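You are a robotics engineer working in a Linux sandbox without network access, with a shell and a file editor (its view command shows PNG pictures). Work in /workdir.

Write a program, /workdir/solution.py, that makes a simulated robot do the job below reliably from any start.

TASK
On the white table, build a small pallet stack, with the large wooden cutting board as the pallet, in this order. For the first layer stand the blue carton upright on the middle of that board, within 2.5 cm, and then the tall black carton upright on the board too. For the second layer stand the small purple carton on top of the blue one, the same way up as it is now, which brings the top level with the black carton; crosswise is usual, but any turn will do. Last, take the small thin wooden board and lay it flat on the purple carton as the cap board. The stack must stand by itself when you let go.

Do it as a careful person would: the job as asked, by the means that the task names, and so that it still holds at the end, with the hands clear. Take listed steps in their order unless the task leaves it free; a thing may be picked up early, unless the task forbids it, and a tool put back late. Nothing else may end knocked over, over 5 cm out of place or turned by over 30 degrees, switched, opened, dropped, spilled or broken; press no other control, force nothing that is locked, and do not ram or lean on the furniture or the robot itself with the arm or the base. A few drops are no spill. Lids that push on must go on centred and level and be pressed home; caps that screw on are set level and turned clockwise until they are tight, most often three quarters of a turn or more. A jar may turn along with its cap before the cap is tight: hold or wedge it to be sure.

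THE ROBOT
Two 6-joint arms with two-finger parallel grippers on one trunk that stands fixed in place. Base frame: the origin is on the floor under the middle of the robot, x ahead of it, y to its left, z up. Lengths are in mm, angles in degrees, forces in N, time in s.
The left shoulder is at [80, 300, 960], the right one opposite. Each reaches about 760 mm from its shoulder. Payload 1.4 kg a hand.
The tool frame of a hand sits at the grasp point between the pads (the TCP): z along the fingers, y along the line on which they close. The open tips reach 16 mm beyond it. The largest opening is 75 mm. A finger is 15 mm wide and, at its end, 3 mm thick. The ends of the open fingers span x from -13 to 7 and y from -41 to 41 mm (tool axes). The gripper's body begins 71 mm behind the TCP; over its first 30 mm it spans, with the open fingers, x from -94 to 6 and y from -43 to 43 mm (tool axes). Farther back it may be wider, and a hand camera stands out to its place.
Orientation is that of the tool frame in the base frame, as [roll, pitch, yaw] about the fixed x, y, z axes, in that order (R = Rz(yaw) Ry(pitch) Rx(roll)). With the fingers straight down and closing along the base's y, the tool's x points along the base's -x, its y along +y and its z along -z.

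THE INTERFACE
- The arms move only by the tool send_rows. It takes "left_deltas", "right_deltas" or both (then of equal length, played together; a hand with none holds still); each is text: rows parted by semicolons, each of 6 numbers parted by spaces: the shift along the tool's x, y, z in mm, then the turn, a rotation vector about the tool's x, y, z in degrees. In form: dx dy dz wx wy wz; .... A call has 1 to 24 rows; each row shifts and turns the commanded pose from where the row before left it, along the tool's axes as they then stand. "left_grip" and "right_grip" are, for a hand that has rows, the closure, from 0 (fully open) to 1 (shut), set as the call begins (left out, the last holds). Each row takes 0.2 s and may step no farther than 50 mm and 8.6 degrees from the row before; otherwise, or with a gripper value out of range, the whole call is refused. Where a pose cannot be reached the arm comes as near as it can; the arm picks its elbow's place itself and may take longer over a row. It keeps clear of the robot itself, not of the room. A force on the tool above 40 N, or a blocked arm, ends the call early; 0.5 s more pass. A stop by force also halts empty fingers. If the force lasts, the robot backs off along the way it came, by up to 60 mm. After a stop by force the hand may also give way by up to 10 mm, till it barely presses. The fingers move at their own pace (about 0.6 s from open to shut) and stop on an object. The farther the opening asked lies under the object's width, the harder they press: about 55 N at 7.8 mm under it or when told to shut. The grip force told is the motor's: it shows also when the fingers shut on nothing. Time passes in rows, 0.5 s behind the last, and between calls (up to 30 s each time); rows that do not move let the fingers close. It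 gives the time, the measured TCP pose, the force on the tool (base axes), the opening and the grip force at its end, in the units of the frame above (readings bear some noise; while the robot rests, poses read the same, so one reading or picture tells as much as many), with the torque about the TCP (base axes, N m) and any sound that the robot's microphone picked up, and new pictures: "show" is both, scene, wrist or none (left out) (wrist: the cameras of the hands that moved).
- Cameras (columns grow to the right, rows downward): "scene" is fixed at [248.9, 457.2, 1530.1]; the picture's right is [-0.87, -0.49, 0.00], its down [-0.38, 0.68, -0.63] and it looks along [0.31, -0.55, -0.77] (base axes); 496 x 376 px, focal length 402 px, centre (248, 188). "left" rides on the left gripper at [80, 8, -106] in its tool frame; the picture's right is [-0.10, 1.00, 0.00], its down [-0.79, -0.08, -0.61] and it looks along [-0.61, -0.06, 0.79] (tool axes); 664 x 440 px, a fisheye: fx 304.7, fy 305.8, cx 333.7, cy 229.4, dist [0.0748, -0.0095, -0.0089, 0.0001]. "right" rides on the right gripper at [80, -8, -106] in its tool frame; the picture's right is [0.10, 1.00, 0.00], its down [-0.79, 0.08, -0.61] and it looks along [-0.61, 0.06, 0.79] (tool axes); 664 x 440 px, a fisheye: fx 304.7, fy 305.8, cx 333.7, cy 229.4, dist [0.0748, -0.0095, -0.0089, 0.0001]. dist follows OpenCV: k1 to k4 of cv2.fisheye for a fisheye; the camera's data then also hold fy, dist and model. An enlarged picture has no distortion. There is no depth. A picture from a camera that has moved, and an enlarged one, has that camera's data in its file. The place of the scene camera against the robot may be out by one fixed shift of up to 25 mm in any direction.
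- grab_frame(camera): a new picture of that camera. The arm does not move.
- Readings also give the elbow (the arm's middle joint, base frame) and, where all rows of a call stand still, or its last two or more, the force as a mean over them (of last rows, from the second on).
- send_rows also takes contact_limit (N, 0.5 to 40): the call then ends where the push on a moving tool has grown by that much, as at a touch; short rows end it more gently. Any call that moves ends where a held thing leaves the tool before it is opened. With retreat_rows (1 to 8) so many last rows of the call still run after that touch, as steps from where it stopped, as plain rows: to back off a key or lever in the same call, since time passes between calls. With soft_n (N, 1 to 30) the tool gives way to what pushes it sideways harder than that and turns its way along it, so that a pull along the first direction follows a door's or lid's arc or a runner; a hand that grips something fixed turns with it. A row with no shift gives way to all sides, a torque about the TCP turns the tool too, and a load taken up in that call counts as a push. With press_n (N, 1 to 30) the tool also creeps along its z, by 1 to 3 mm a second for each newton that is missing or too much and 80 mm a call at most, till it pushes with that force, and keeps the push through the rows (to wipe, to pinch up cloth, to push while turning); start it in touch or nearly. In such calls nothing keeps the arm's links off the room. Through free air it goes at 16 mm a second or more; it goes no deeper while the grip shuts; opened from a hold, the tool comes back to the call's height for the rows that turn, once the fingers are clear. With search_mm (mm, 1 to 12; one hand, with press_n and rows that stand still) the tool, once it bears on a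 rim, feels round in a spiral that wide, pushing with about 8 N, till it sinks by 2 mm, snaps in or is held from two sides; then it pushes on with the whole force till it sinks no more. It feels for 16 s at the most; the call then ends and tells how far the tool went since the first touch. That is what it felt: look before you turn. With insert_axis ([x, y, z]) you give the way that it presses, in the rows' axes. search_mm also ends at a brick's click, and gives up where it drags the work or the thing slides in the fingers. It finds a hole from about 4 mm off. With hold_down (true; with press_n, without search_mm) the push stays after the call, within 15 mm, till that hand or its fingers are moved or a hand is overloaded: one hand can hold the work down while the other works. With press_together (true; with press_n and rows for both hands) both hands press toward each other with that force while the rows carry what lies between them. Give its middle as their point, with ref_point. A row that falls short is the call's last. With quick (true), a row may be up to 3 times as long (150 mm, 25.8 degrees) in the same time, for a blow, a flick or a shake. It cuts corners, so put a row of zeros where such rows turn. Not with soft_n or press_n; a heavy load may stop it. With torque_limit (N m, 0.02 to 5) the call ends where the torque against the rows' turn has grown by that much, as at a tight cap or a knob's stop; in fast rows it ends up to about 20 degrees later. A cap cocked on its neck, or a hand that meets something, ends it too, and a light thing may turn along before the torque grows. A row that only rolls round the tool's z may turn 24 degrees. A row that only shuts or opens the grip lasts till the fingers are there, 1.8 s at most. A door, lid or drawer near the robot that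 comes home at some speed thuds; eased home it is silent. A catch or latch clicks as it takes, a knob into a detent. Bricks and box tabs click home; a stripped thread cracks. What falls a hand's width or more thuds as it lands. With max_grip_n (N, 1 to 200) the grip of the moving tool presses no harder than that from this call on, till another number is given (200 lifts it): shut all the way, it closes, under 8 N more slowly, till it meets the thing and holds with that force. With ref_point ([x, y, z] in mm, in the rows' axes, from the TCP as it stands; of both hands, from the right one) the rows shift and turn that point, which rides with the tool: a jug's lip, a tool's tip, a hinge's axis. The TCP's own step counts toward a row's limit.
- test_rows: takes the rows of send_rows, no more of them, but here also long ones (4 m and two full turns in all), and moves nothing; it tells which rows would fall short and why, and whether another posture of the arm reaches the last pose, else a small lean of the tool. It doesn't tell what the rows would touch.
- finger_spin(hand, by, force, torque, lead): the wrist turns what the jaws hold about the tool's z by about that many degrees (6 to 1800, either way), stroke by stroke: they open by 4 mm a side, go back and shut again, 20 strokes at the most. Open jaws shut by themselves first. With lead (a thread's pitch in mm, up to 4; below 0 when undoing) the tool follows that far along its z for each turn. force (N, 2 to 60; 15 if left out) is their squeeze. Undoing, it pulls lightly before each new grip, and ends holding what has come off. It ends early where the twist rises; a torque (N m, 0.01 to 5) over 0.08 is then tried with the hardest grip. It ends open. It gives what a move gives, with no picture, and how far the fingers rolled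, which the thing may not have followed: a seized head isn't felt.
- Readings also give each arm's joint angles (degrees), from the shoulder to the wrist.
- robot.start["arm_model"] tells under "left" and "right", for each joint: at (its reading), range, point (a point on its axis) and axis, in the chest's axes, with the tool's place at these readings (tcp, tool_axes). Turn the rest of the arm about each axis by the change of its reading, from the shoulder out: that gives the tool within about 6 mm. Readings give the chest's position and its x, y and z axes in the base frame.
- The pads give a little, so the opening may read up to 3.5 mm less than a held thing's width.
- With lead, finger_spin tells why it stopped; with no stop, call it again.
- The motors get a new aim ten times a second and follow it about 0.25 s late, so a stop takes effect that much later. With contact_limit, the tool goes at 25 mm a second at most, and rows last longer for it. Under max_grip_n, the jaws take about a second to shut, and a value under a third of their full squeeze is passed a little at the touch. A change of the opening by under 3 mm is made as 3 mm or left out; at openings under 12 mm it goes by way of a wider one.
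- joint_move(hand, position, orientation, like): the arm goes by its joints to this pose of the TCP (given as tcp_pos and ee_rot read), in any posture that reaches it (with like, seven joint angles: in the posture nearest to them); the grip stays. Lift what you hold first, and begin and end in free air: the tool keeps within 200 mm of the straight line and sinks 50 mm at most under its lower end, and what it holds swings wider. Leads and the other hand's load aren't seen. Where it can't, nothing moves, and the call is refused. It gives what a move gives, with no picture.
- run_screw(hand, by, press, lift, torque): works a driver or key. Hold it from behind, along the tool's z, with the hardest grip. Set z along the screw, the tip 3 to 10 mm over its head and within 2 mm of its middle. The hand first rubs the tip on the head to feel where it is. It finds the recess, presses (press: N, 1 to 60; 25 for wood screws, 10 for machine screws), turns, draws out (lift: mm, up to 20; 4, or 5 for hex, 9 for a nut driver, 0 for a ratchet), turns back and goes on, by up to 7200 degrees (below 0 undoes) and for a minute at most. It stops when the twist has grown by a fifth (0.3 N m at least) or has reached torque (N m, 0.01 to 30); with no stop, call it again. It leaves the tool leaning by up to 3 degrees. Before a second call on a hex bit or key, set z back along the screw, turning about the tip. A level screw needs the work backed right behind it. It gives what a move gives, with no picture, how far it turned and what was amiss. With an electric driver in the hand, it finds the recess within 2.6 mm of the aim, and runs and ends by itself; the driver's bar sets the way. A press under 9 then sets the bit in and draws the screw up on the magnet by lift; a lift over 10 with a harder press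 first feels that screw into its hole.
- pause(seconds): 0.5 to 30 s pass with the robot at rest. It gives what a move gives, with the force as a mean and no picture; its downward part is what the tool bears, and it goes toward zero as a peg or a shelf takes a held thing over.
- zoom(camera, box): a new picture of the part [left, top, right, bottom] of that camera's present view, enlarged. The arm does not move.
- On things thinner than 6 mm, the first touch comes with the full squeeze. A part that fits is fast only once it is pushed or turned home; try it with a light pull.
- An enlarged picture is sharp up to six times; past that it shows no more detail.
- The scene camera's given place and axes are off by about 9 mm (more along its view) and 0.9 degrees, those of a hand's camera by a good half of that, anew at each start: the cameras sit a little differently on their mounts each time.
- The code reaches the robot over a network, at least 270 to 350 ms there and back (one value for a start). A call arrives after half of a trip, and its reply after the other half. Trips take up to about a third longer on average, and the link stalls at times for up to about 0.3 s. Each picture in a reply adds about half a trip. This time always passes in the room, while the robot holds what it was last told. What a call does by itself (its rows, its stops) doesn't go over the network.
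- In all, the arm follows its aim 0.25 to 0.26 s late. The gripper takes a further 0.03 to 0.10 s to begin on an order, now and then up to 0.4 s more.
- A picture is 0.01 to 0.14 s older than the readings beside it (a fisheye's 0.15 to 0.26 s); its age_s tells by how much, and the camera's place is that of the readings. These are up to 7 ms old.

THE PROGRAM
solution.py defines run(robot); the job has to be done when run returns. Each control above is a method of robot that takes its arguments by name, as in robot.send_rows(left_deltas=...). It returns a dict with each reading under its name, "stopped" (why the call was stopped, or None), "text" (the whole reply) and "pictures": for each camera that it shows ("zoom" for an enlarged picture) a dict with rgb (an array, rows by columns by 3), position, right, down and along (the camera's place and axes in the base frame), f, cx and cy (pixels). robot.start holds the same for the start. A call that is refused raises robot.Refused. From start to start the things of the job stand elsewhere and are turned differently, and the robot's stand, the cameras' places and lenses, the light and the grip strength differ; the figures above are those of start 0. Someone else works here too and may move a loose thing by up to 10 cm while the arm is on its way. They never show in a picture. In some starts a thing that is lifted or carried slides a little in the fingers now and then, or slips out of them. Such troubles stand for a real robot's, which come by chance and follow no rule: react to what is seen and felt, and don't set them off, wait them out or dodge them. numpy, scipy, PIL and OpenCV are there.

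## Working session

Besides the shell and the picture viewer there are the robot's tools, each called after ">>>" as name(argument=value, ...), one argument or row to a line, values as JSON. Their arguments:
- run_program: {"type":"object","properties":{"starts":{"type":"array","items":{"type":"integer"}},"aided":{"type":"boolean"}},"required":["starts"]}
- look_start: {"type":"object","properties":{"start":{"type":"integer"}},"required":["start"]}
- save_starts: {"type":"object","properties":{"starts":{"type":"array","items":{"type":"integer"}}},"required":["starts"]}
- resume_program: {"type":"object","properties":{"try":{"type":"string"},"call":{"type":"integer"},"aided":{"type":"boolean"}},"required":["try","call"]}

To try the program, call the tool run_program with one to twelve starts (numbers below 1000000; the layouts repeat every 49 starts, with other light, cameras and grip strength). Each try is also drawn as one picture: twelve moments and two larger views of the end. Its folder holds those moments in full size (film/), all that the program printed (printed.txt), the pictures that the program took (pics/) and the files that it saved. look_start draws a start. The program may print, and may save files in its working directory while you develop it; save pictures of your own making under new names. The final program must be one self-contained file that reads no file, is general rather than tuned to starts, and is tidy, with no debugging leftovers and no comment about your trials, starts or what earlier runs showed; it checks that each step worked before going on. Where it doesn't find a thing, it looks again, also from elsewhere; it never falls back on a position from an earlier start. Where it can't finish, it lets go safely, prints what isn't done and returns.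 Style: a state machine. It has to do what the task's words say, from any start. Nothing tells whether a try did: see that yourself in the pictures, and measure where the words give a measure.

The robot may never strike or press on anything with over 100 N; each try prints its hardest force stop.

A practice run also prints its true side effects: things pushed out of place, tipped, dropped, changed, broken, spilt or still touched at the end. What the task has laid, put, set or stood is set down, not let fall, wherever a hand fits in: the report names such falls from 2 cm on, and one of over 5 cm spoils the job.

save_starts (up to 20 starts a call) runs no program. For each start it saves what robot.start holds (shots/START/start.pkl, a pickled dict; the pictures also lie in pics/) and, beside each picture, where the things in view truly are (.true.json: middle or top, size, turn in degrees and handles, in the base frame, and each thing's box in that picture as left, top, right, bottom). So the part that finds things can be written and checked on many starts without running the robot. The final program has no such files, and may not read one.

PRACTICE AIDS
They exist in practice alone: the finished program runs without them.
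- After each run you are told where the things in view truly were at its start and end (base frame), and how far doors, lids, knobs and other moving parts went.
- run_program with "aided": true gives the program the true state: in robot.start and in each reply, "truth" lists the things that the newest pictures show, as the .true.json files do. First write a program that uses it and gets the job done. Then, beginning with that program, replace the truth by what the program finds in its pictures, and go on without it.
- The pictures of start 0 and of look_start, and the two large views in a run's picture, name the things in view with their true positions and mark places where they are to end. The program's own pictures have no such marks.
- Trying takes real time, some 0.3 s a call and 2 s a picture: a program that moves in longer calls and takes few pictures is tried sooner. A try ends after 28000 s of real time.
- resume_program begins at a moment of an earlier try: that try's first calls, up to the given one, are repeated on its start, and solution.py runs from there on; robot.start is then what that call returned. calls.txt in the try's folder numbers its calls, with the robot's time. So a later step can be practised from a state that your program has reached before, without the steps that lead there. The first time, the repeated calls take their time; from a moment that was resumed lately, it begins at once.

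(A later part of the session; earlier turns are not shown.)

```bash
cd /workdir; cat dev/p5_plan.py
```

```text
from p4_arm import *  #DEV
from scipy.sparse.csgraph import dijkstra


# ---------------------------------------------------------------- keeping clear

STEPS = ("blue", "black", "purple", "cap")
SUPPORT = {"blue": "pallet", "black": "pallet", "purple": "blue", "cap": "purple"}
BEARERS = {"pallet": ("table",), "tin": ("table",), "blue": ("table", "pallet"), "black": ("table", "pallet"),
           "purple": ("table", "pallet", "blue"), "cap": ("tin", "purple", "table", "pallet")}
OPENING = {"blue": 72.0, "black": FULL_OPENING, "purple": 58.0, "cap": 52.0}
HOVER = 20.0                    # how high a thing is held over what it leaves or is to stand on
SKINS = {name: SHAPES[name].skin() for name in STEPS}


def fixed_box(xs, ys, zs):
    low, high = np.transpose([xs, ys, zs])
    return block(*(high - low)), pose(p=(low + high) / 2)


STAND = [fixed_box((-150, 155), (-460, 460), (500, 875)), fixed_box((-100, 60), (-60, 60), (800, 1800))]
BESIDE_TABLE = [fixed_box((270, 900), (-1500, 1500), (-700, 1500)),         # the wall behind it
                fixed_box((-250, 250), (-350, 350), (-700, -20)),           # its own body
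                fixed_box((-400, 270), (-500, 1200), (-700, -50)),          # all that lies well under its top
                fixed_box((-270, 270), (-1200, -490), (-700, 145)),         # the rack to its right
                fixed_box((-270, 270), (-1200, -600), (-700, 700))]         # what stands on that rack
UNSEEN = [fixed_box((300, 1200), (-480, 400), (500, 965)), fixed_box((300, 1200), (-1000, 0), (500, 905))]


def watch_pose(side):
    """Where an idle hand waits: out of the way, with the table in view."""
    return pose(tool_axes(-33 * SIDES[side], 38), (300, 480 * SIDES[side], 1020))


def body_balls(arm, q, opening):
    """The arm and its hand at the joint readings q (..., 6), as balls."""
    T, points = arm.place(q)
    (hand, hand_radii), (links, link_radii) = hand_balls(opening), arm_balls(points)
    return np.concatenate([carry(T, hand), links], -2), np.r_[hand_radii, link_radii]


def gap(solids, centres, radii=0):
    """The least distance from each set of balls (..., k, 3) to the solids."""
    flat = np.ascontiguousarray(centres.reshape(-1, 3).T, np.float32)
    least = np.full(flat.shape[1], 500, np.float32)
    for solid, T in solids:
        A = inverse(T).astype(np.float32)
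        least = np.minimum(least, solid.distance(*(A[:3, :3] @ flat + A[:3, 3:])))
    return (least.reshape(centres.shape[:-1]) - radii).min(-1)


class Room:
    """What one arm has to keep clear of: the things at these places, the furniture, and the other arm."""

    def __init__(self, arm, idle, places):
        self.arm, self.places = arm, places
        self.solids = {name: (SHAPES[name], T) for name, T in places.items()}
        self.furniture = STAND + ([(s, places["table"] @ T) for s, T in BESIDE_TABLE] if places else UNSEEN)
        centres, radii = body_balls(idle, idle.joints(watch_pose(idle.side)), FULL_OPENING)
        self.furniture.append(fixed_box(*np.transpose([(centres - radii[:, None]).min(0), (centres + radii[:, None]).max(0)])))

    def without(self, *names):
        return [s for name, s in self.solids.items() if name not in names] + self.furniture

    def arm_gap(self, q, opening, ignore=None):
        return np.concatenate([np.zeros(0)] + [gap(self.without(ignore), *body_balls(self.arm, q[i:i + 100], opening))
                                               for i in range(0, len(q), 100)])

    def load_gap(self, name, poses):
        """The room round a carried thing. It may pass lower over the table and the pallet."""
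        skin = carry(poses, SKINS[name])
        return np.minimum(gap(self.without(name, "table", "pallet"), skin), 2 * gap([self.solids["table"], self.solids["pallet"]], skin))


# ---------------------------------------------------------------- routes

class Course:
    """The ways of an empty hand. Its states are joint readings."""

    WEIGHTS = np.array([9.0, 9.0, 7.0, 4.0, 3.5, 2.5])         # mm of travel for a unit of state

    def __init__(self, room):
        self.room, self.arm = room, room.arm

    def joints(self, states):
        return states

    def gaps(self, states, q):
        return self.room.arm_gap(q, self.arm.opening)

    def toll(self, states):
        return np.ones(len(states))

    def room_at(self, states):
        """The clearance in each state; far below zero where the arm can't take it."""
        q = self.joints(states)
        ok = joint_room(q) > -0.5
        room = np.full(len(states), -999.0)
        if ok.any():
            room[ok] = self.gaps(states[ok], q[ok])
        return room

    def between(self, a, b):
        return np.linspace(a, b, int(np.linalg.norm((b - a) * self.WEIGHTS) / 12) + 2)

    def route(self, start, goals):
        """Waypoints from the start to one of the goals, with as much room as can be had; None if there are none."""
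        ends = np.r_[[start], goals]
        room = self.room_at(ends)
        rng = np.random.default_rng(0)
        for margin in (35, 22, 12):
            def passable(states):
                distance = np.linalg.norm((states[:, None] - ends) * self.WEIGHTS, axis=2)
                return self.room_at(states) >= np.minimum(margin, (np.maximum(room, -30) - 2 + margin / 250 * distance).min(1))

            def sound(a, b):
                states = self.between(a, b)
                return np.abs(np.diff(self.joints(states), axis=0)).max() < 14 and passable(states[1:]).all()

            for goal in ends[1:]:
                if sound(start, goal):
                    return [start, goal]
            t = rng.uniform(-0.4, 1.4, (900, 1)).clip(0, 1)
            samples = start + t * (ends[rng.integers(1, len(ends), 900)] - start)
            samples += rng.normal(size=samples.shape) * rng.choice([20, 50, 110], (900, 1)) / self.WEIGHTS
            found = self.cheapest(np.r_[ends, samples[passable(samples)][:250]], len(ends), sound)
            if found is not None:
                return found
        return None

    def cheapest(self, nodes, ends, sound):
        """The cheapest chain of sound links from node 0 to one of the other ends. Links are tested as they come up."""
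        toll = self.toll(nodes)
        length = np.linalg.norm((nodes[:, None] - nodes) * self.WEIGHTS, axis=2)
        cost = (length + length ** 2 / 1500) * (toll[:, None] + toll) / 2 + 60
        tested = set()
        for _ in range(400):
            total, previous = dijkstra(cost, indices=0, return_predecessors=True)
            chain = [1 + int(total[1:ends].argmin())]
            if np.isinf(total[chain[0]]):
                break
            while chain[0]:
                chain.insert(0, int(previous[chain[0]]))
            links = [link for link in zip(chain, chain[1:]) if link not in tested]
            tested.update(links)
            broken = [(a, b) for a, b in links if not sound(nodes[a], nodes[b])]
            for a, b in broken:
                cost[a, b] = cost[b, a] = np.inf
            if not broken:
                return list(nodes[chain])
        return None


class LoadedCourse(Course):
    """The ways of a hand that carries a thing, upright and low. Its states are the thing's place, yaw and lean."""

    WEIGHTS = np.array([1.0, 1.0, 1.0, 2.5, 20.0, 20.0])

    def __init__(self, room, name, grasp):
        super().__init__(room)
        self.name, self.grasp = name, grasp

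    @staticmethod
    def poses(states):
        return pose(turn(2, states[:, 3]) @ turn(1, states[:, 4]) @ turn(0, states[:, 5]), states[:, :3])

    @staticmethod
    def state(T):
        return np.r_[T[:3, 3], Rotation.from_matrix(T[:3, :3]).as_euler("ZYX", degrees=True)]

    def joints(self, states):
        return self.arm.joints(self.poses(states) @ self.grasp)

    def gaps(self, states, q):
        return np.minimum(self.room.arm_gap(q, self.arm.opening, self.name), self.room.load_gap(self.name, self.poses(states)))

    def toll(self, states):
        return 1 + (states[:, 2] - states[:, 2].min()) / 80 + np.hypot(states[:, 4], states[:, 5]) / 10

    def route_between(self, start, goal):
        """Waypoints from one pose of the thing to another, turning it either way round."""
        start, goal = self.state(start), self.state(goal)
        swing = (goal[3] - start[3] + 180) % 360 - 180
        swings = [swing] + ([swing - 360 * np.sign(swing)] if abs(swing) > 90 else [])
        return self.route(start, [np.r_[goal[:3], start[3] + s, goal[4:]] for s in swings])


# ---------------------------------------------------------------- grasps

def carton_grasps(name, depth, offsets):
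    """Tool poses on a carton, across its narrow side, and what each costs."""
    options = grid((0, 180), range(-50, 81, 10), offsets)
    heading, tilt, back = options.T
    places = (turn(2, heading) @ np.c_[-back, 0 * back, 0 * back + SHAPES[name].half[2] - depth][..., None])[..., 0]
    return pose(tool_axes(heading, tilt), places), ((tilt - 15) / 55) ** 2 + (back / 12) ** 2


def board_grasps(name, inset):
    """Level tool poses round a board's rim, with one finger above it and one below, and what each costs."""
    x, y = SHAPES[name].half[:2] - inset
    poses, costs = [], []
    for p in np.unique(mirrored([(x, 0, 0), (x, y / 2, 0), (x, y, 0), (0.7 * x, y, 0), (0, y, 0)]) + 0.0, axis=0):
        for heading in range(0, 360, 10):
            ahead, aside, _ = -p @ turn(2, heading)
            if ahead > 0.6 * abs(aside):
                poses += [pose(tool_axes(heading, 90, roll), p) for roll in (90, -90)]
                costs += 2 * [(ahead / 90) ** 2 + (aside / 35) ** 2]
    return np.array(poses), np.array(costs)


def body_gap(name, poses):
    """How far all of the hand but its fingers stays from a thing, for tool poses in the thing's frame."""
    centres, radii = hand_balls(OPENING[name])
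    return gap([(SHAPES[name], np.eye(4))], carry(poses, centres[radii > 0]), radii[radii > 0])


def roomy(name, poses, costs):
    ok = body_gap(name, poses) > 7
    return poses[ok], costs[ok]


GRASPS = {"blue": roomy("blue", *carton_grasps("blue", 24, (0, 12, 24))),
          "black": roomy("black", *carton_grasps("black", 42, (0, 15))),
          "purple": roomy("purple", *carton_grasps("purple", 18, (-30, -15, 0, 15, 30))),
          "cap": roomy("cap", *board_grasps("cap", 22))}


def entries(name, grasps):
    """For each grasp, the ways for the open hand to come in, in the thing's frame: the tool's pose there (g, w), the
    shift from there to where the fingers are clear (g, w), and the costs. On a board the tool may dip a little."""
    slant, dip = grid((0, -55, 45), (0, 5, 10) if name == "cap" else (0,)).T
    R = grasps[:, None, :3, :3]
    inner = grasps[:, None] @ pose(turn(0, dip * np.sign(grasps[:, 2, 1])[:, None]))
    ways = R @ np.c_[np.sin(np.radians(slant)), 0 * slant, -np.cos(np.radians(slant))][..., None]
    lengths = np.arange(20.0, 131, 10)
    slid = pose(R[:, :, None], grasps[:, None, None, :3, 3] + ways[:, :, None, :, 0] * lengths[:, None])
    blade = finger_points(0, 1)
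    clear = gap([(SHAPES[name], np.eye(4))], carry(slid, blade[blade[:, 1] == 0])) > 14
    clear &= np.logical_and.accumulate(body_gap(name, slid) > np.minimum(body_gap(name, grasps) - 1, 4)[:, None, None], 2)
    costs = np.where(clear.any(2), 0.3 * (slant != 0) + (dip / 5) ** 2 / 2 + lengths[clear.argmax(2)] / 100, np.inf)
    return inner, ways[..., 0] * lengths[clear.argmax(2)][..., None], costs


def shortfall(value, least, ample, scale):
    """A cost that begins under an ample value and is infinite under the least."""
    return np.where(value < least, np.inf, (np.maximum(ample - value, 0) / scale) ** 2)


def berths(room, name, poses, grasps):
    """The cheapest way in to each grasp of a thing at each pose: its cost, and the tool's inner and outer pose."""
    inner, way, cost = entries(name, grasps)
    stages = np.stack([shifted(inner, f * way) for f in (0, 1, 0.5)], 2)
    T = poses[None, :, None, None] @ stages[:, None]
    T = np.concatenate([T, shifted(T[:, :, :, :1], HOVER * UP)], 3)
    q = room.arm.joints(T)
    cost = cost[:, None] + shortfall(joint_room(q).min(3), 2, 12, 6)
    for stage in range(4):
        live = np.isfinite(cost)
        cost[live] += 0.35 * shortfall(room.arm_gap(q[live][:, stage], OPENING[name], name), 5, 28, 8)
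    best = np.take_along_axis(T, cost.argmin(2)[:, :, None, None, None, None], 2)[:, :, 0]
    return cost.min(2), best[:, :, 0], best[:, :, 1]


# ---------------------------------------------------------------- places

def standing(name, support, T, x, y, yaw):
    """Poses of a thing upright on a support at pose T, at these places and turns in the support's axes."""
    level = pose(turn(2, yaw_of(T)), T[:3, 3])
    return level @ pose(turn(2, yaw), np.stack(np.broadcast_arrays(x, y, SHAPES[support].half[2] + SHAPES[name].half[2]), -1))


def top_of(name, T):
    return carry(T, SHAPES[name].corners)[:, 2].max()


def bearer_of(name, T, places):
    """The thing on which one at pose T rests: the highest under its middle."""
    under = [n for n in BEARERS[name] if n in places and top_of(n, places[n]) < T[2, 3] + 3
             and (np.abs(carry(inverse(places[n]), T[None, :3, 3])[0, :2]) < SHAPES[n].half[:2]).all()]
    return max(under, key=lambda n: top_of(n, places[n]), default="table")


def resting(name, inner, grasp, bearer, T):
    """The inner tool pose, raised so far that the thing in its grasp just rests on its bearer at pose T."""
    corners = carry(grasp @ inverse(inner) @ T, SHAPES[bearer].corners)
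    return shifted(inner, (corners[:, 2].max() + SHAPES[name].half[2]) * UP) if name == "cap" else inner


def footprint(name, yaw):
    """Half the extent in x and y of a thing that is turned by yaw."""
    return np.abs(turn(2, yaw)[..., :2, :2]) @ SHAPES[name].half[:2]


def stack_spots(name, places):
    """The poses in which a thing may join the stack, and what each costs."""
    support = SUPPORT[name]
    if name == "black":
        u, v, yaw = grid((-1, -0.6, 0, 0.6, 1), (-1, 0, 1), range(0, 360, 15)).T
        x, y = (np.c_[u, v] * (SHAPES[support].half[:2] - 15 - footprint(name, yaw))).T
        poses = standing(name, support, places[support], x, y, yaw)
        to_left = (poses[:, 1, 3] - places[support][1, 3]) / 100
        return poses, shortfall(np.hypot(x, y), 60, 110, 25) + 0.6 * (yaw % 90 > 0) + 0.5 * (1 - to_left)
    offsets = [(0, 0)] + ([(12, 0), (-12, 0), (0, 12), (0, -12)] if name == "blue" else [])
    x, y, yaw = np.array([(*offset, a) for offset in offsets for a in range(0, 360, 10 if name == "cap" else 15)], float).T
    return standing(name, support, places[support], x, y, yaw), np.hypot(x, y) / 3 + 0.4 * (yaw % 90 > 0)


def waiting_spots(name, places):
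    """Poses in which a thing may wait, and what each costs: a carton on the table, the first also on the pallet,
    and the cap board elsewhere on its tin."""
    if name == "cap":
        bearing, yaw = grid(range(0, 360, 45), range(0, 360, 15)).T
        spots = [standing(name, "tin", places["tin"], *(22 * turn(2, bearing)[:, :2, 0].T), yaw)]
    else:
        spots = []
        for support in ("table", "pallet") if name == STEPS[0] else ("table",):
            x, y = SHAPES[support].half[:2] - np.hypot(*SHAPES[name].half[:2]) - 8
            spread = grid(np.linspace(-x, x, int(x / 22) + 1), np.linspace(-y, y, int(y / 22) + 2), range(0, 360, 30))
            poses = standing(name, support, places[support], *spread.T)
            spots.append(poses[(support == "pallet") | (gap([(SHAPES["pallet"], places["pallet"])], carry(poses, SKINS[name])) > 12)])
    poses = np.concatenate(spots)
    return poses, np.linalg.norm(poses[:, :3, 3] - places[name][:3, 3], axis=1) / 200


def crowding(name, poses, places):
    """The cost of other things being near a thing at each of these poses; what lies under it doesn't count."""
    under = (name, "table", "pallet", SUPPORT[name]) + (("tin",) if name == "cap" else ())
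    room = gap([(SHAPES[n], T) for n, T in places.items() if n not in under], carry(poses, SKINS[name]))
    return shortfall(room, 5, 16, 5) if name == "cap" else shortfall(room, 12, 30, 10)


class Move:
    """One thing taken by one arm in one grasp to one pose, on the stack or aside."""

    def __init__(self, cost, side, name, grasp, target, serves):
        self.cost, self.side, self.name, self.grasp, self.target = cost, side, name, grasp, target
        self.serves = serves            # for a move aside, the thing for which it makes way


class Planner:
    """Chooses arms, grasps and places."""

    def __init__(self, arms):
        self.arms = arms

    def room(self, side, places):
        return Room(self.arms[side], self.arms[other(side)], places)

    def berth(self, side, name, T, grasp, places):
        """The cost, the inner and the outer tool pose for one grasp of a thing at pose T."""
        return [x[0, 0] for x in berths(self.room(side, places), name, T[None], grasp[None])]

    def picks(self, side, name, places):
        """The best grasps of a thing where it stands, and their costs."""
        grasps, costs = GRASPS[name]
        costs = costs + berths(self.room(side, places), name, places[name][None], grasps)[0][:, 0]
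        best = np.argsort(costs)[:min(24, np.isfinite(costs).sum())]
        return grasps[best], costs[best]

    def moves(self, name, places, poses, costs, held=None, serves=None):
        """The ways to bring a thing to these poses, cheapest first. held is (side, grasp) once it is in a hand."""
        costs = costs + crowding(name, poses, places)
        poses, costs = poses[np.isfinite(costs)], costs[np.isfinite(costs)]
        found = []
        for side in [held[0]] if held else SIDES:
            grasps, picks = (held[1][None], np.zeros(1)) if held else self.picks(side, name, places)
            if len(grasps) and len(poses):
                total = picks[:, None] + costs + berths(self.room(side, places), name, poses, grasps)[0]
                found += [Move(total[g, p], side, name, grasps[g], poses[p], serves) for p, g in enumerate(total.argmin(0))
                          if np.isfinite(total[g, p])]
        return sorted(found, key=lambda move: move.cost)

    def stackings(self, name, places, held=None):
        return self.moves(name, places, *stack_spots(name, places), held)

    def outlook(self, steps, places):
        """What these steps would cost, each done in its cheapest way; one that has no way counts much."""
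        total = 0.0
        for name in steps:
            moves = self.stackings(name, places)
            total += moves[0].cost if moves else 60
            places = {**places, name: moves[0].target if moves else stack_spots(name, places)[0][0]}
        return total

    def ranked(self, moves, steps, places, count):
        """The cheapest few moves that differ in their targets, in the order of their cost with the steps that follow."""
        few = []
        for move in moves:
            alike = [apart(move.target, m.target) for m in few if m.side == move.side]
            if len(few) < count and not any(d < 45 and (a < 25 or move.name == "black") for d, a in alike):
                few.append(move)
        for move in few:
            move.cost += self.outlook(steps, {**places, move.name: move.target})
        return sorted(few, key=lambda move: move.cost)

    def direct(self, name, places, held=None):
        """The best moves of a thing onto the stack."""
        later = STEPS[STEPS.index(name) + 1:] if name != STEPS[0] else ()
        return self.ranked(self.stackings(name, places, held), later, places, 6)

    def options(self, name, places):
        """The moves toward stacking a thing, best first. Where the direct way is tight, making room comes first."""
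        moves = self.stackings(name, places)
        if moves and moves[0].cost < 6:
            return self.direct(name, places)
        detours = self.detours(name, places)
        if moves and (not detours or detours[0].cost > moves[0].cost + self.slack(name, detours[0], places)):
            return self.direct(name, places) + detours
        return detours + self.direct(name, places)

    def slack(self, name, move, places):
        return 0

    def detours(self, name, places):
        """The best moves aside, of the thing itself or of one in its way, after which the thing can be stacked."""
        found = [move for mover in STEPS[STEPS.index(name):] for move in self.asides(mover, name, places)]
        return sorted(found, key=lambda move: move.cost)

    def asides(self, mover, name, places, held=None):
        poses, costs = waiting_spots(mover, places)
        if mover != name:
            costs = costs + self.hindrance(mover, poses, name, places)
        if mover != "cap" or mover == name:
            live = np.isfinite(costs + crowding(mover, poses, places))
            poses, costs = poses[live], costs[live] + self.onward(mover, poses[live], places)
        best = np.argsort(costs)[:min(300, np.isfinite(costs).sum())]
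        moves = self.moves(mover, places, poses[best], costs[best], held, name) if len(best) else []
        return [move for move in self.ranked(moves, STEPS[STEPS.index(name):STEPS.index(mover) + 1], places, 5) if move.cost < 60]

    def hindrance(self, mover, spots, name, places):
        """What stacking the named thing would cost with another one at each of these spots."""
        rest = {n: T for n, T in places.items() if n != mover}
        best = np.full(len(spots), np.inf)
        for side in SIDES:
            grasps, picks = self.picks(side, name, rest)
            if len(grasps):
                room, (poses, costs) = self.room(side, rest), stack_spots(name, rest)
                picks = picks + (costs + berths(room, name, poses, grasps)[0]).min(1)
                _, inner, outer = berths(room, name, rest[name][None], grasps)
                for g in np.flatnonzero(np.isfinite(picks)):
                    centres, radii = body_balls(room.arm, room.arm.joints(np.r_[inner[g], outer[g]]), OPENING[name])
                    near = gap([(SHAPES[mover], np.eye(4))], carry(inverse(spots), centres.reshape(-1, 3)), np.tile(radii, 2))
                    best = np.minimum(best, picks[g] + shortfall(near, 6, 45, 15))
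        return best

    def onward(self, name, spots, places):
        """What it would cost to stack a thing from each of these spots."""
        poses, costs = stack_spots(name, places)
        costs = costs + crowding(name, poses, places)
        few = np.argsort(costs)[:60]
        grasps, own = GRASPS[name]
        grasps, own = grasps[own < 3], own[own < 3]
        best = np.full(len(spots), np.inf)
        for side in SIDES if len(spots) else ():
            room = self.room(side, places)
            ends = own + (costs[few] + berths(room, name, poses[few], grasps)[0]).min(1)
            for g in np.argsort(ends)[:min(40 if name == "cap" else 10, np.isfinite(ends).sum())]:
                best = np.minimum(best, ends[g] + berths(room, name, spots, grasps[g:g + 1])[0][0])
        return best
```

```bash
cd /workdir; cat dev/p7_job.py dev/harness.py dev/replay.py dev/viz.py dev/mont.py dev/top.py; cat /tmp/plan.py /tmp/sub.py /tmp/surv.py
```

```text
from p6_scene import *  #DEV


# ---------------------------------------------------------------- the job

FAST, CARRY_SPEED, SLOW = 36.0, 22.0, 10.0          # the most mm in a row of 0.2 s
GRIP_FORCE = {"blue": 18.0, "black": 18.0, "purple": 18.0, "cap": 45.0}
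WIDTH = {"blue": 50.0, "black": 60.0, "purple": 40.0, "cap": 10.0}
# Tool poses from which a hand surveys the table, as for the left one: x, y, z, heading, tilt.
VANTAGES = [(420, 300, 1025, -62, 30), (390, 200, 1030, -10, 22), (350, 20, 1020, 15, 30), (520, 170, 1060, -25, 45)]


def moved(before, after):
    """The things that stand clearly elsewhere now."""
    return [name for name in after if name not in before
            or np.abs(carry(after[name], SHAPES[name].corners) - carry(before[name], SHAPES[name].corners)).max() > 12]


class Job:
    """The state machine. Each state is a method that gives the next one."""

    def __init__(self, robot):
        self.body = Body(robot)
        self.arms = self.body.arms
        self.scene = Scene(self.body)
        self.planner = Planner(self.arms)
        self.move = None
        self.attempts = 0

    def run(self):
        state = self.survey
        while state:
            LOG(state.__name__, self)  #DEV
            state = state()

    # ---- helpers

    def travel(self, arm, T):
        """Take an empty hand to T. False if there is no way."""
        course = Course(self.planner.room(arm.side, self.scene.places()))
        route = course.route(arm.q, [arm.joints(T)])
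        for a, b in zip(route or [], (route or [])[1:]):
            self.body.follow(arm, course.between(a, b), FAST)
        return route is not None

    def go_home(self, arm):
        return apart(arm.hand(), watch_pose(arm.side))[0] < 40 or self.travel(arm, watch_pose(arm.side))

    def fault(self, name):
        """What keeps a thing from counting as stacked, or None."""
        places = self.scene.places()
        T, support = places[name], SUPPORT[name]
        if name == self.scene.held or lean_of(T) > 5 or bearer_of(name, T, places) != support:
            return "it is not on the " + support
        offset = np.linalg.norm(T[:2, 3] - places[support][:2, 3])
        if name != "black" and offset > (20 if name == "blue" else 13):
            return "it is off the middle of the " + support
        return None

    def berth(self, T):
        return self.planner.berth(self.move.side, self.move.name, T, self.move.grasp, self.scene.places())

    def at_rest(self, T):
        """The tool pose at which the thing in its grasp rests at T."""
        places, name = self.scene.places(), self.move.name
        bearer = bearer_of(name, T, places)
        return resting(name, self.berth(T)[1], self.move.grasp, bearer, places[bearer])

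    # ---- states

    def survey(self):
        for arm in self.arms.values():
            if arm.hand()[2, 3] < 990:
                self.body.line(arm, pose(tool_axes(0, 15), np.r_[arm.hand()[:2, 3], 1005]), CARRY_SPEED)
            self.go_home(arm)
        overview = self.scene.overview()
        shots = self.scene.shoot(*self.arms.values())
        for arm in self.arms.values():
            s = SIDES[arm.side]
            for x, y, z, heading, tilt in VANTAGES:
                if self.travel(arm, pose(tool_axes(s * heading, tilt), (x, s * y, z))):
                    shots += self.scene.shoot(arm)
            self.go_home(arm)
        return self.choose if self.scene.survey(overview, shots) else self.finish

    def choose(self):
        places = self.scene.places()
        name = next((n for n in STEPS if self.fault(n)), None)
        self.attempts += 1
        if name is None or self.attempts > 14:
            return self.finish
        moves = self.planner.options(name, places)
        if not moves:
            return self.finish
        self.move = moves[0]
        return self.fetch

    def fetch(self):
        arm, name = self.arms[self.move.side], self.move.name
        before = self.scene.places()
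        if not (self.go_home(self.arms[other(arm.side)]) and self.travel(arm, self.berth(before[name])[2])):
            return self.finish
        self.body.grip(arm, OPENING[name])
        self.scene.look()
        if moved(before, self.scene.places()) or np.isinf(self.berth(self.scene.places()[name])[0]):
            return self.choose
        return self.enter

    def enter(self):
        arm, name = self.arms[self.move.side], self.move.name
        before = self.scene.places()
        _, inner, outer = self.berth(before[name])
        way = twist_between(outer, inner)
        for share in (0.15, 0.5, 1):
            self.body.line(arm, nudged(outer, share * way), SLOW)
            self.body.settle(arm, nudged(outer, share * way), 2.5)
        self.scene.look()
        if name in moved(before, self.scene.places()):
            self.body.line(arm, outer, SLOW)
            return self.choose
        return self.grip

    def grip(self):
        arm, name = self.arms[self.move.side], self.move.name
        T = self.at_rest(self.scene.places()[name])
        self.body.settle(arm, T, 2.0)
        self.body.grip(arm, 0, GRIP_FORCE[name])
        LOG("gripped", self)  #DEV
        if abs(arm.opening - WIDTH[name] + 1) > 5:
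            return self.finish
        self.scene.take(name, arm, self.move.grasp if name == "cap" else inverse(self.scene.places()[name]) @ arm.hand())
        self.body.line(arm, shifted(arm.hand(), (HOVER + 4) * UP), SLOW)
        self.scene.look()
        return self.carry

    def carry(self):
        arm, name = self.arms[self.move.side], self.move.name
        places = self.scene.places()
        held = (arm.side, self.scene.grasp())
        serves = self.move.serves
        for move in self.planner.asides(name, serves, places, held) if serves else self.planner.direct(name, places, held):
            self.move = move
            course = LoadedCourse(self.planner.room(arm.side, places), name, move.grasp)
            route = course.route_between(places[name], shifted(self.at_rest(move.target), HOVER * UP) @ inverse(move.grasp))
            if route:
                break
        else:
            return self.finish
        for a, b in zip(route, route[1:]):
            self.body.follow(arm, course.joints(course.between(a, b)), CARRY_SPEED)
        self.scene.look()
        self.bearer = bearer_of(name, move.target, places)
        self.on_bearer = inverse(places[self.bearer]) @ move.target
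        if set(moved(places, self.scene.places())) - {name}:
            return self.carry
        return self.set_down

    def set_down(self):
        arm, name = self.arms[self.move.side], self.move.name
        for height in (8, -1):
            self.move.grasp = self.scene.grasp()
            self.move.target = self.scene.places()[self.bearer] @ self.on_bearer
            T = shifted(self.at_rest(self.move.target), height * UP)
            self.body.line(arm, T, SLOW / 2)
            self.body.settle(arm, T, 2.0, 2)
            self.scene.look()
        return self.let_go

    def let_go(self):
        arm, name = self.arms[self.move.side], self.move.name
        _, inner, outer = self.berth(self.move.target)
        self.body.grip(arm, OPENING[name])
        self.scene.release()
        LOG("released", self)  #DEV
        self.body.settle(arm, inner, 4.0, 1)
        self.body.line(arm, outer, SLOW)
        self.scene.look()
        return self.choose

    def finish(self):
        for arm in self.arms.values():
            self.go_home(arm)
        for name in STEPS:
            print(name, self.fault(name) or "is stacked")
        return None


LOG = lambda *a: None  #DEV


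def run(robot):
    Job(robot).run()
"""Dev wrapper: records replies, logs estimates against truth."""
import pickle,time,copy,sys,os
import p6_scene,p7_job
from p7_job import *
from data import truth_of
np.set_printoptions(precision=1,suppress=True,linewidth=200)
class Rec:
    def __init__(s,robot):
        s.robot=robot;s.start=robot.start;s.Refused=robot.Refused;s.log=[('start',{},s.pack(robot.start))];s.last=robot.start;s.truth={}
    def pack(s,r):
        r=dict(r);r['pictures']={k:{**p,'rgb':cv2.imencode('.png',p['rgb'])[1]} for k,p in r.get('pictures',{}).items()};return r
    def __getattr__(s,n):
        f=getattr(s.robot,n)
        def g(**k):
            r=f(**k);s.log.append((n,k,s.pack(r)))
            if 'time' in r: s.last=r
            if r.get('truth'): s.truth={**s.truth,**truth_of(r['truth'])};s.fresh=truth_of(r['truth'])
            if r.get('stopped'): out('STOPPED',r['stopped'])
            for l in r['text'].split('\n'):
                if l.startswith(('sound','heard')) or 'thud' in l: out('SOUND',l)
            return r
        return g
F=None;R=None;T0=time.process_time()
def out(*a): print(*a,file=F,flush=True)
def ratio(v,n,th):
    e,f=agreement(v,n,th);return '%d/%d'%(f,e)
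GAUGE=np.eye(4)
def gauge(P,tr,names):
    A=np.array([P[n][:2,3] for n in names]);B=np.array([tr[n][:2,3] for n in names]);w=np.ones(len(A))
    for _ in range(8):
        a,b=w@A/w.sum(),w@B/w.sum();u,v=A-a,B-b
        G=pose(turn(2,np.degrees(np.arctan2(w@(u[:,0]*v[:,1]-u[:,1]*v[:,0]),w@(u*v).sum(1)))));G[:2,3]=b-G[:2,:2]@a
        w=1/(1+((A@G[:2,:2].T+G[:2,3]-B)**2).sum(1)/9)
    return G
def debug(kind,sc,shots,views):
    P=sc.places();tr=getattr(R,'fresh',{});s=[]
    if kind=='survey':
        tr=R.truth
        out(' views',[ '%.2f'%np.divide(*np.sum([agreement([v],n,sc.things) for n in sc.things if n!='table'],0)[::-1]) for v in views])
    common=[n for n in R.truth if n in P and n!=sc.held and n in tr]
    global GAUGE
    if kind=='survey' and len(common)>2: GAUGE=gauge(P,tr,common)
    P={n:GAUGE@T for n,T in P.items()}
    for n in sc.things:
        t='%s %s'%(n[:3].upper() if n==sc.held else n[:3],'+'.join(ratio([v],n,sc.things) for v in views) if kind=='look' else ratio(views,n,sc.things))
        if n in tr:
            e=P[n][:3,3]-tr[n][:3,3];t+='(%.0f,%.0f,%.0f,%.0f)'%(*e,(yaw_of(P[n])-yaw_of(tr[n])+90)%180-90 if n!='tin' else 0)
        s.append(t)
    out('  [%d]'%(len(R.log)-1),' '.join(s[1:]))
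    if kind=='look':
        out('     hands',*[twist_between(h.hand.prior,h.hand.T) for h in shots],*(['inhand',twist_between(sc.things[sc.held].prior,sc.things[sc.held].T),'lean %.1f'%lean_of(P[sc.held]),'z',np.round([P[sc.held][2,3],tr[sc.held][2,3] if sc.held in tr else 0],1)] if sc.held else []))
def log(state,job):
    m=job.move;x=''
    if m and state in('fetch','set_down'): x='%s %s cost %.1f serves %s tilt %.0f target %s'%(m.name,m.side,m.cost,m.serves,np.degrees(np.arcsin(-m.grasp[2,0])),m.target[:3,3])
    if m and state in('gripped','released','let_go','carry'): a=job.arms[m.side];x='open %.1f force %s grip %s'%(a.opening,np.array(R.last[m.side+'_force']),R.last[m.side+'_grasp_force'])
    out('%s t=%.0f cpu=%.0f'%(state,R.last['time'],time.process_time()-T0),x)
p6_scene.DEBUG=debug;p7_job.LOG=log
def run(robot):
    global F,R
    F=open('trace.txt','w');R=Rec(robot)
    try: p7_job.run(R)
    finally: pickle.dump(R.log,open('log.pkl','wb'))
"""Replay a recorded run offline."""
import pickle,glob,sys
import harness,p6_scene,p7_job
from p7_job import *
from viz import overlay,classes
from mont import mont
def unpack(r):
    r=dict(r);r['pictures']={k:{**p,'rgb':cv2.imdecode(p['rgb'],1)} for k,p in r.get('pictures',{}).items()};return r
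class End(Exception): pass
class Replay:
    class Refused(Exception): pass
    def __init__(s,d):
        s.log=pickle.load(open(d+'/log.pkl','rb'));s.start=unpack(s.log[0][2]);s.i=0
    def __getattr__(s,n):
        def g(**k):
            s.i+=1
            if s.i>=len(s.log) or s.log[s.i][0]!=n or s.log[s.i][1].get('show')!=k.get('show'): raise End(s.i)
            return unpack(s.log[s.i][2])
        return g
def rundir(x): return sorted(glob.glob('/workdir/runs/'+x+'*'))[-1]
def survey_data(d):
    """Scene with the survey's inputs, without planning."""
    R=Replay(d);body=Body(R);sc=Scene(body);shots=[];ov=None
    for i,(n,k,r) in enumerate(R.log[1:],1):
        if n=='zoom':
            if ov is not None: break
            R.i=i-1;ov=sc.overview();continue
        if 'left_grip' in k or 'right_grip' in k: break
        if 'left_tcp_pos' not in r: continue
        for a in body.arms.values(): a.read(r)
        if k.get('show'):
            r=unpack(r);shots+=[Shot(body.arms[s],r['pictures'][s],body.arms) for s in SIDES if s in r['pictures']]
    return sc,ov,shots
from p3_vision import *
from mont import mont
def overlay(view,things,S=1,names=None):
    im=cv2.resize(view.rgb.astype('u1'),None,fx=S,fy=S,interpolation=cv2.INTER_CUBIC)[:,:,::-1].copy()
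    for n in names or things:
        X,nm,off,w=find_edges(view,n,things,4)
        for p,o,ww in zip(view.project(X),off,w):
            c=(0,255,0) if ww>.3 and abs(o)<1.8 else ((0,200,255) if ww>.3 else (0,0,255))
            cv2.circle(im,tuple(np.round(((p+.5)*S-.5)*16).astype(int)),16,c,-1,cv2.LINE_AA,4)
    return im
def classes(view):
    cols={'blue':(255,0,0),'purple':(255,0,255),'red':(0,0,255),'wood':(0,200,255),'black':(0,160,0),'white':(255,255,255)}
    im=np.clip(sum(view.colours[k][...,None]*np.array(c) for k,c in cols.items()),0,255).astype('u1')
    m=(view.robot_depth<1e4).astype('u1');im[cv2.morphologyEx(m,cv2.MORPH_GRADIENT,np.ones((2,2)))>0]=(255,255,0)
    return im
import pickle,numpy as np,cv2,sys
def mont(ims,cols):
    h=max(i.shape[0] for i in ims);w=max(i.shape[1] for i in ims)
    rows=(len(ims)+cols-1)//cols
    M=np.zeros((rows*h,cols*w,3),np.uint8)
    for k,i in enumerate(ims):
        M[k//cols*h:k//cols*h+i.shape[0],k%cols*w:k%cols*w+i.shape[1]]=i
    return M
if __name__=='__main__':
  for b in range(0,40,12):
    ims=[]
    for s in range(b,min(40,b+12)):
        d=pickle.load(open(f'shots/{s}/start.pkl','rb'))
        im=d['pictures']['scene']['rgb'][:,:,::-1].copy()
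        cv2.putText(im,str(s),(5,25),0,0.9,(0,255,255),2)
        ims.append(im)
    cv2.imwrite(f'view/m{b}.png',mont(ims,4))
from p5_plan import *
from mont import mont
COL={'table':(200,200,200),'pallet':(120,190,230),'blue':(200,60,0),'black':(0,0,0),'purple':(200,0,200),'tin':(0,0,220),'cap':(0,140,200)}
def px(p,S=0.42): return np.c_[(420-p[:,1])*S,(930-p[:,0])*S].round().astype(np.int32)
def top(P,label='',balls=()):
    im=np.full((330,420,3),255,np.uint8)
    for n in ['table','pallet','blue','black','purple','tin','cap']:
        if n in P:
            h=cv2.convexHull(px(carry(P[n],SHAPES[n].corners)))
            if n=='cap': cv2.polylines(im,[h],True,COL[n],2)
            else: cv2.fillPoly(im,[h],COL[n])
    for c,r in balls:
        for p,rr in zip(px(c),r): cv2.circle(im,tuple(p),int(rr*.42),(0,150,0),1)
    cv2.putText(im,str(label),(4,16),0,.5,(0,0,255),1);return im
import sys,time;sys.path.insert(0,'/workdir/dev')
from data import truth_all,start
from p5_plan import *
def desc(m,P,pl):
    T=P[m.name]@m.grasp;z=T[:3,2];a=pl.berth(m.side,m.name,P[m.name],m.grasp,P);b=pl.berth(m.side,m.name,m.target,m.grasp,P)
    if m.name=='cap': x='h%d d%d/%d'%(np.degrees(np.arctan2(z[1],z[0])),round(np.degrees(-a[1][2,2])),round(np.degrees(-b[1][2,2])))
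    else: x='t%d b%d'%(round(np.degrees(np.arcsin(-m.grasp[2,0]))),abs(m.grasp[0,3]))
    return '%s%s %s %.1f/%.1f %s'%('*' if m.serves else '',m.name[:3],m.side[0],a[0],b[0],x)
for s in map(int,sys.argv[1:]):
    d=start(s);arms={k:Arm(k,d) for k in SIDES};pl=Planner(arms);P=truth_all(s);out=[];t0=time.process_time()
    for name in STEPS:
        for it in range(3):
            ms=pl.direct(name,P) or pl.detours(name,P)
            if not ms: out.append('FAIL '+name);break
            m=ms[0]
            out.append(desc(m,P,pl));P={**P,m.name:m.target}
            if not m.serves: break
        if not ms: break
    print(s,'%.0fs'%(time.process_time()-t0),' | '.join(out),flush=True)
def sub(p,a,b,n=1):
    p='/workdir/dev/'+p;s=open(p).read();assert a in s,(p,a);open(p,'w').write(s.replace(a,b) if n==0 else s.replace(a,b,n))
def cut(p,a,b,new):
    p='/workdir/dev/'+p;s=open(p).read();i=s.index(a);j=s.index(b,i) if b else len(s);open(p,'w').write(s[:i]+new+s[j:])
import sys;sys.path.insert(0,'/workdir/dev')
from replay import *
from data import truth_all
import time
p6_scene.DEBUG=lambda *a:None
for d in sys.argv[1:]:
    t0=time.process_time();sc,ov,shots=survey_data(d)
    ok=sc.survey(ov,shots);tr=truth_all(int(d.split('start')[-1].strip('/')));P=sc.places()
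    G=harness.gauge(P,tr,list(P));V=[ov]+[s.view for s in shots];out=[]
    for n in P:
        T=G@P[n];e,f=agreement(V,n,sc.things);out.append('%s %.1f/%.0f(%.2f)'%(n[:3],np.linalg.norm(T[:3,3]-tr[n][:3,3]),0 if n=='tin' else abs((yaw_of(T)-yaw_of(tr[n])+90)%180-90),f/max(e,1)))
    r=[np.divide(*np.sum([agreement([v],n,sc.things) for n in sc.things if n!='table'],0)[::-1]) for v in V]
    print(d.split('/')[-1],ok,'%.0fs'%(time.process_time()-t0),' '.join(out),'minview %.2f(%d)'%(min(r),np.argmin(r)),flush=True)
```

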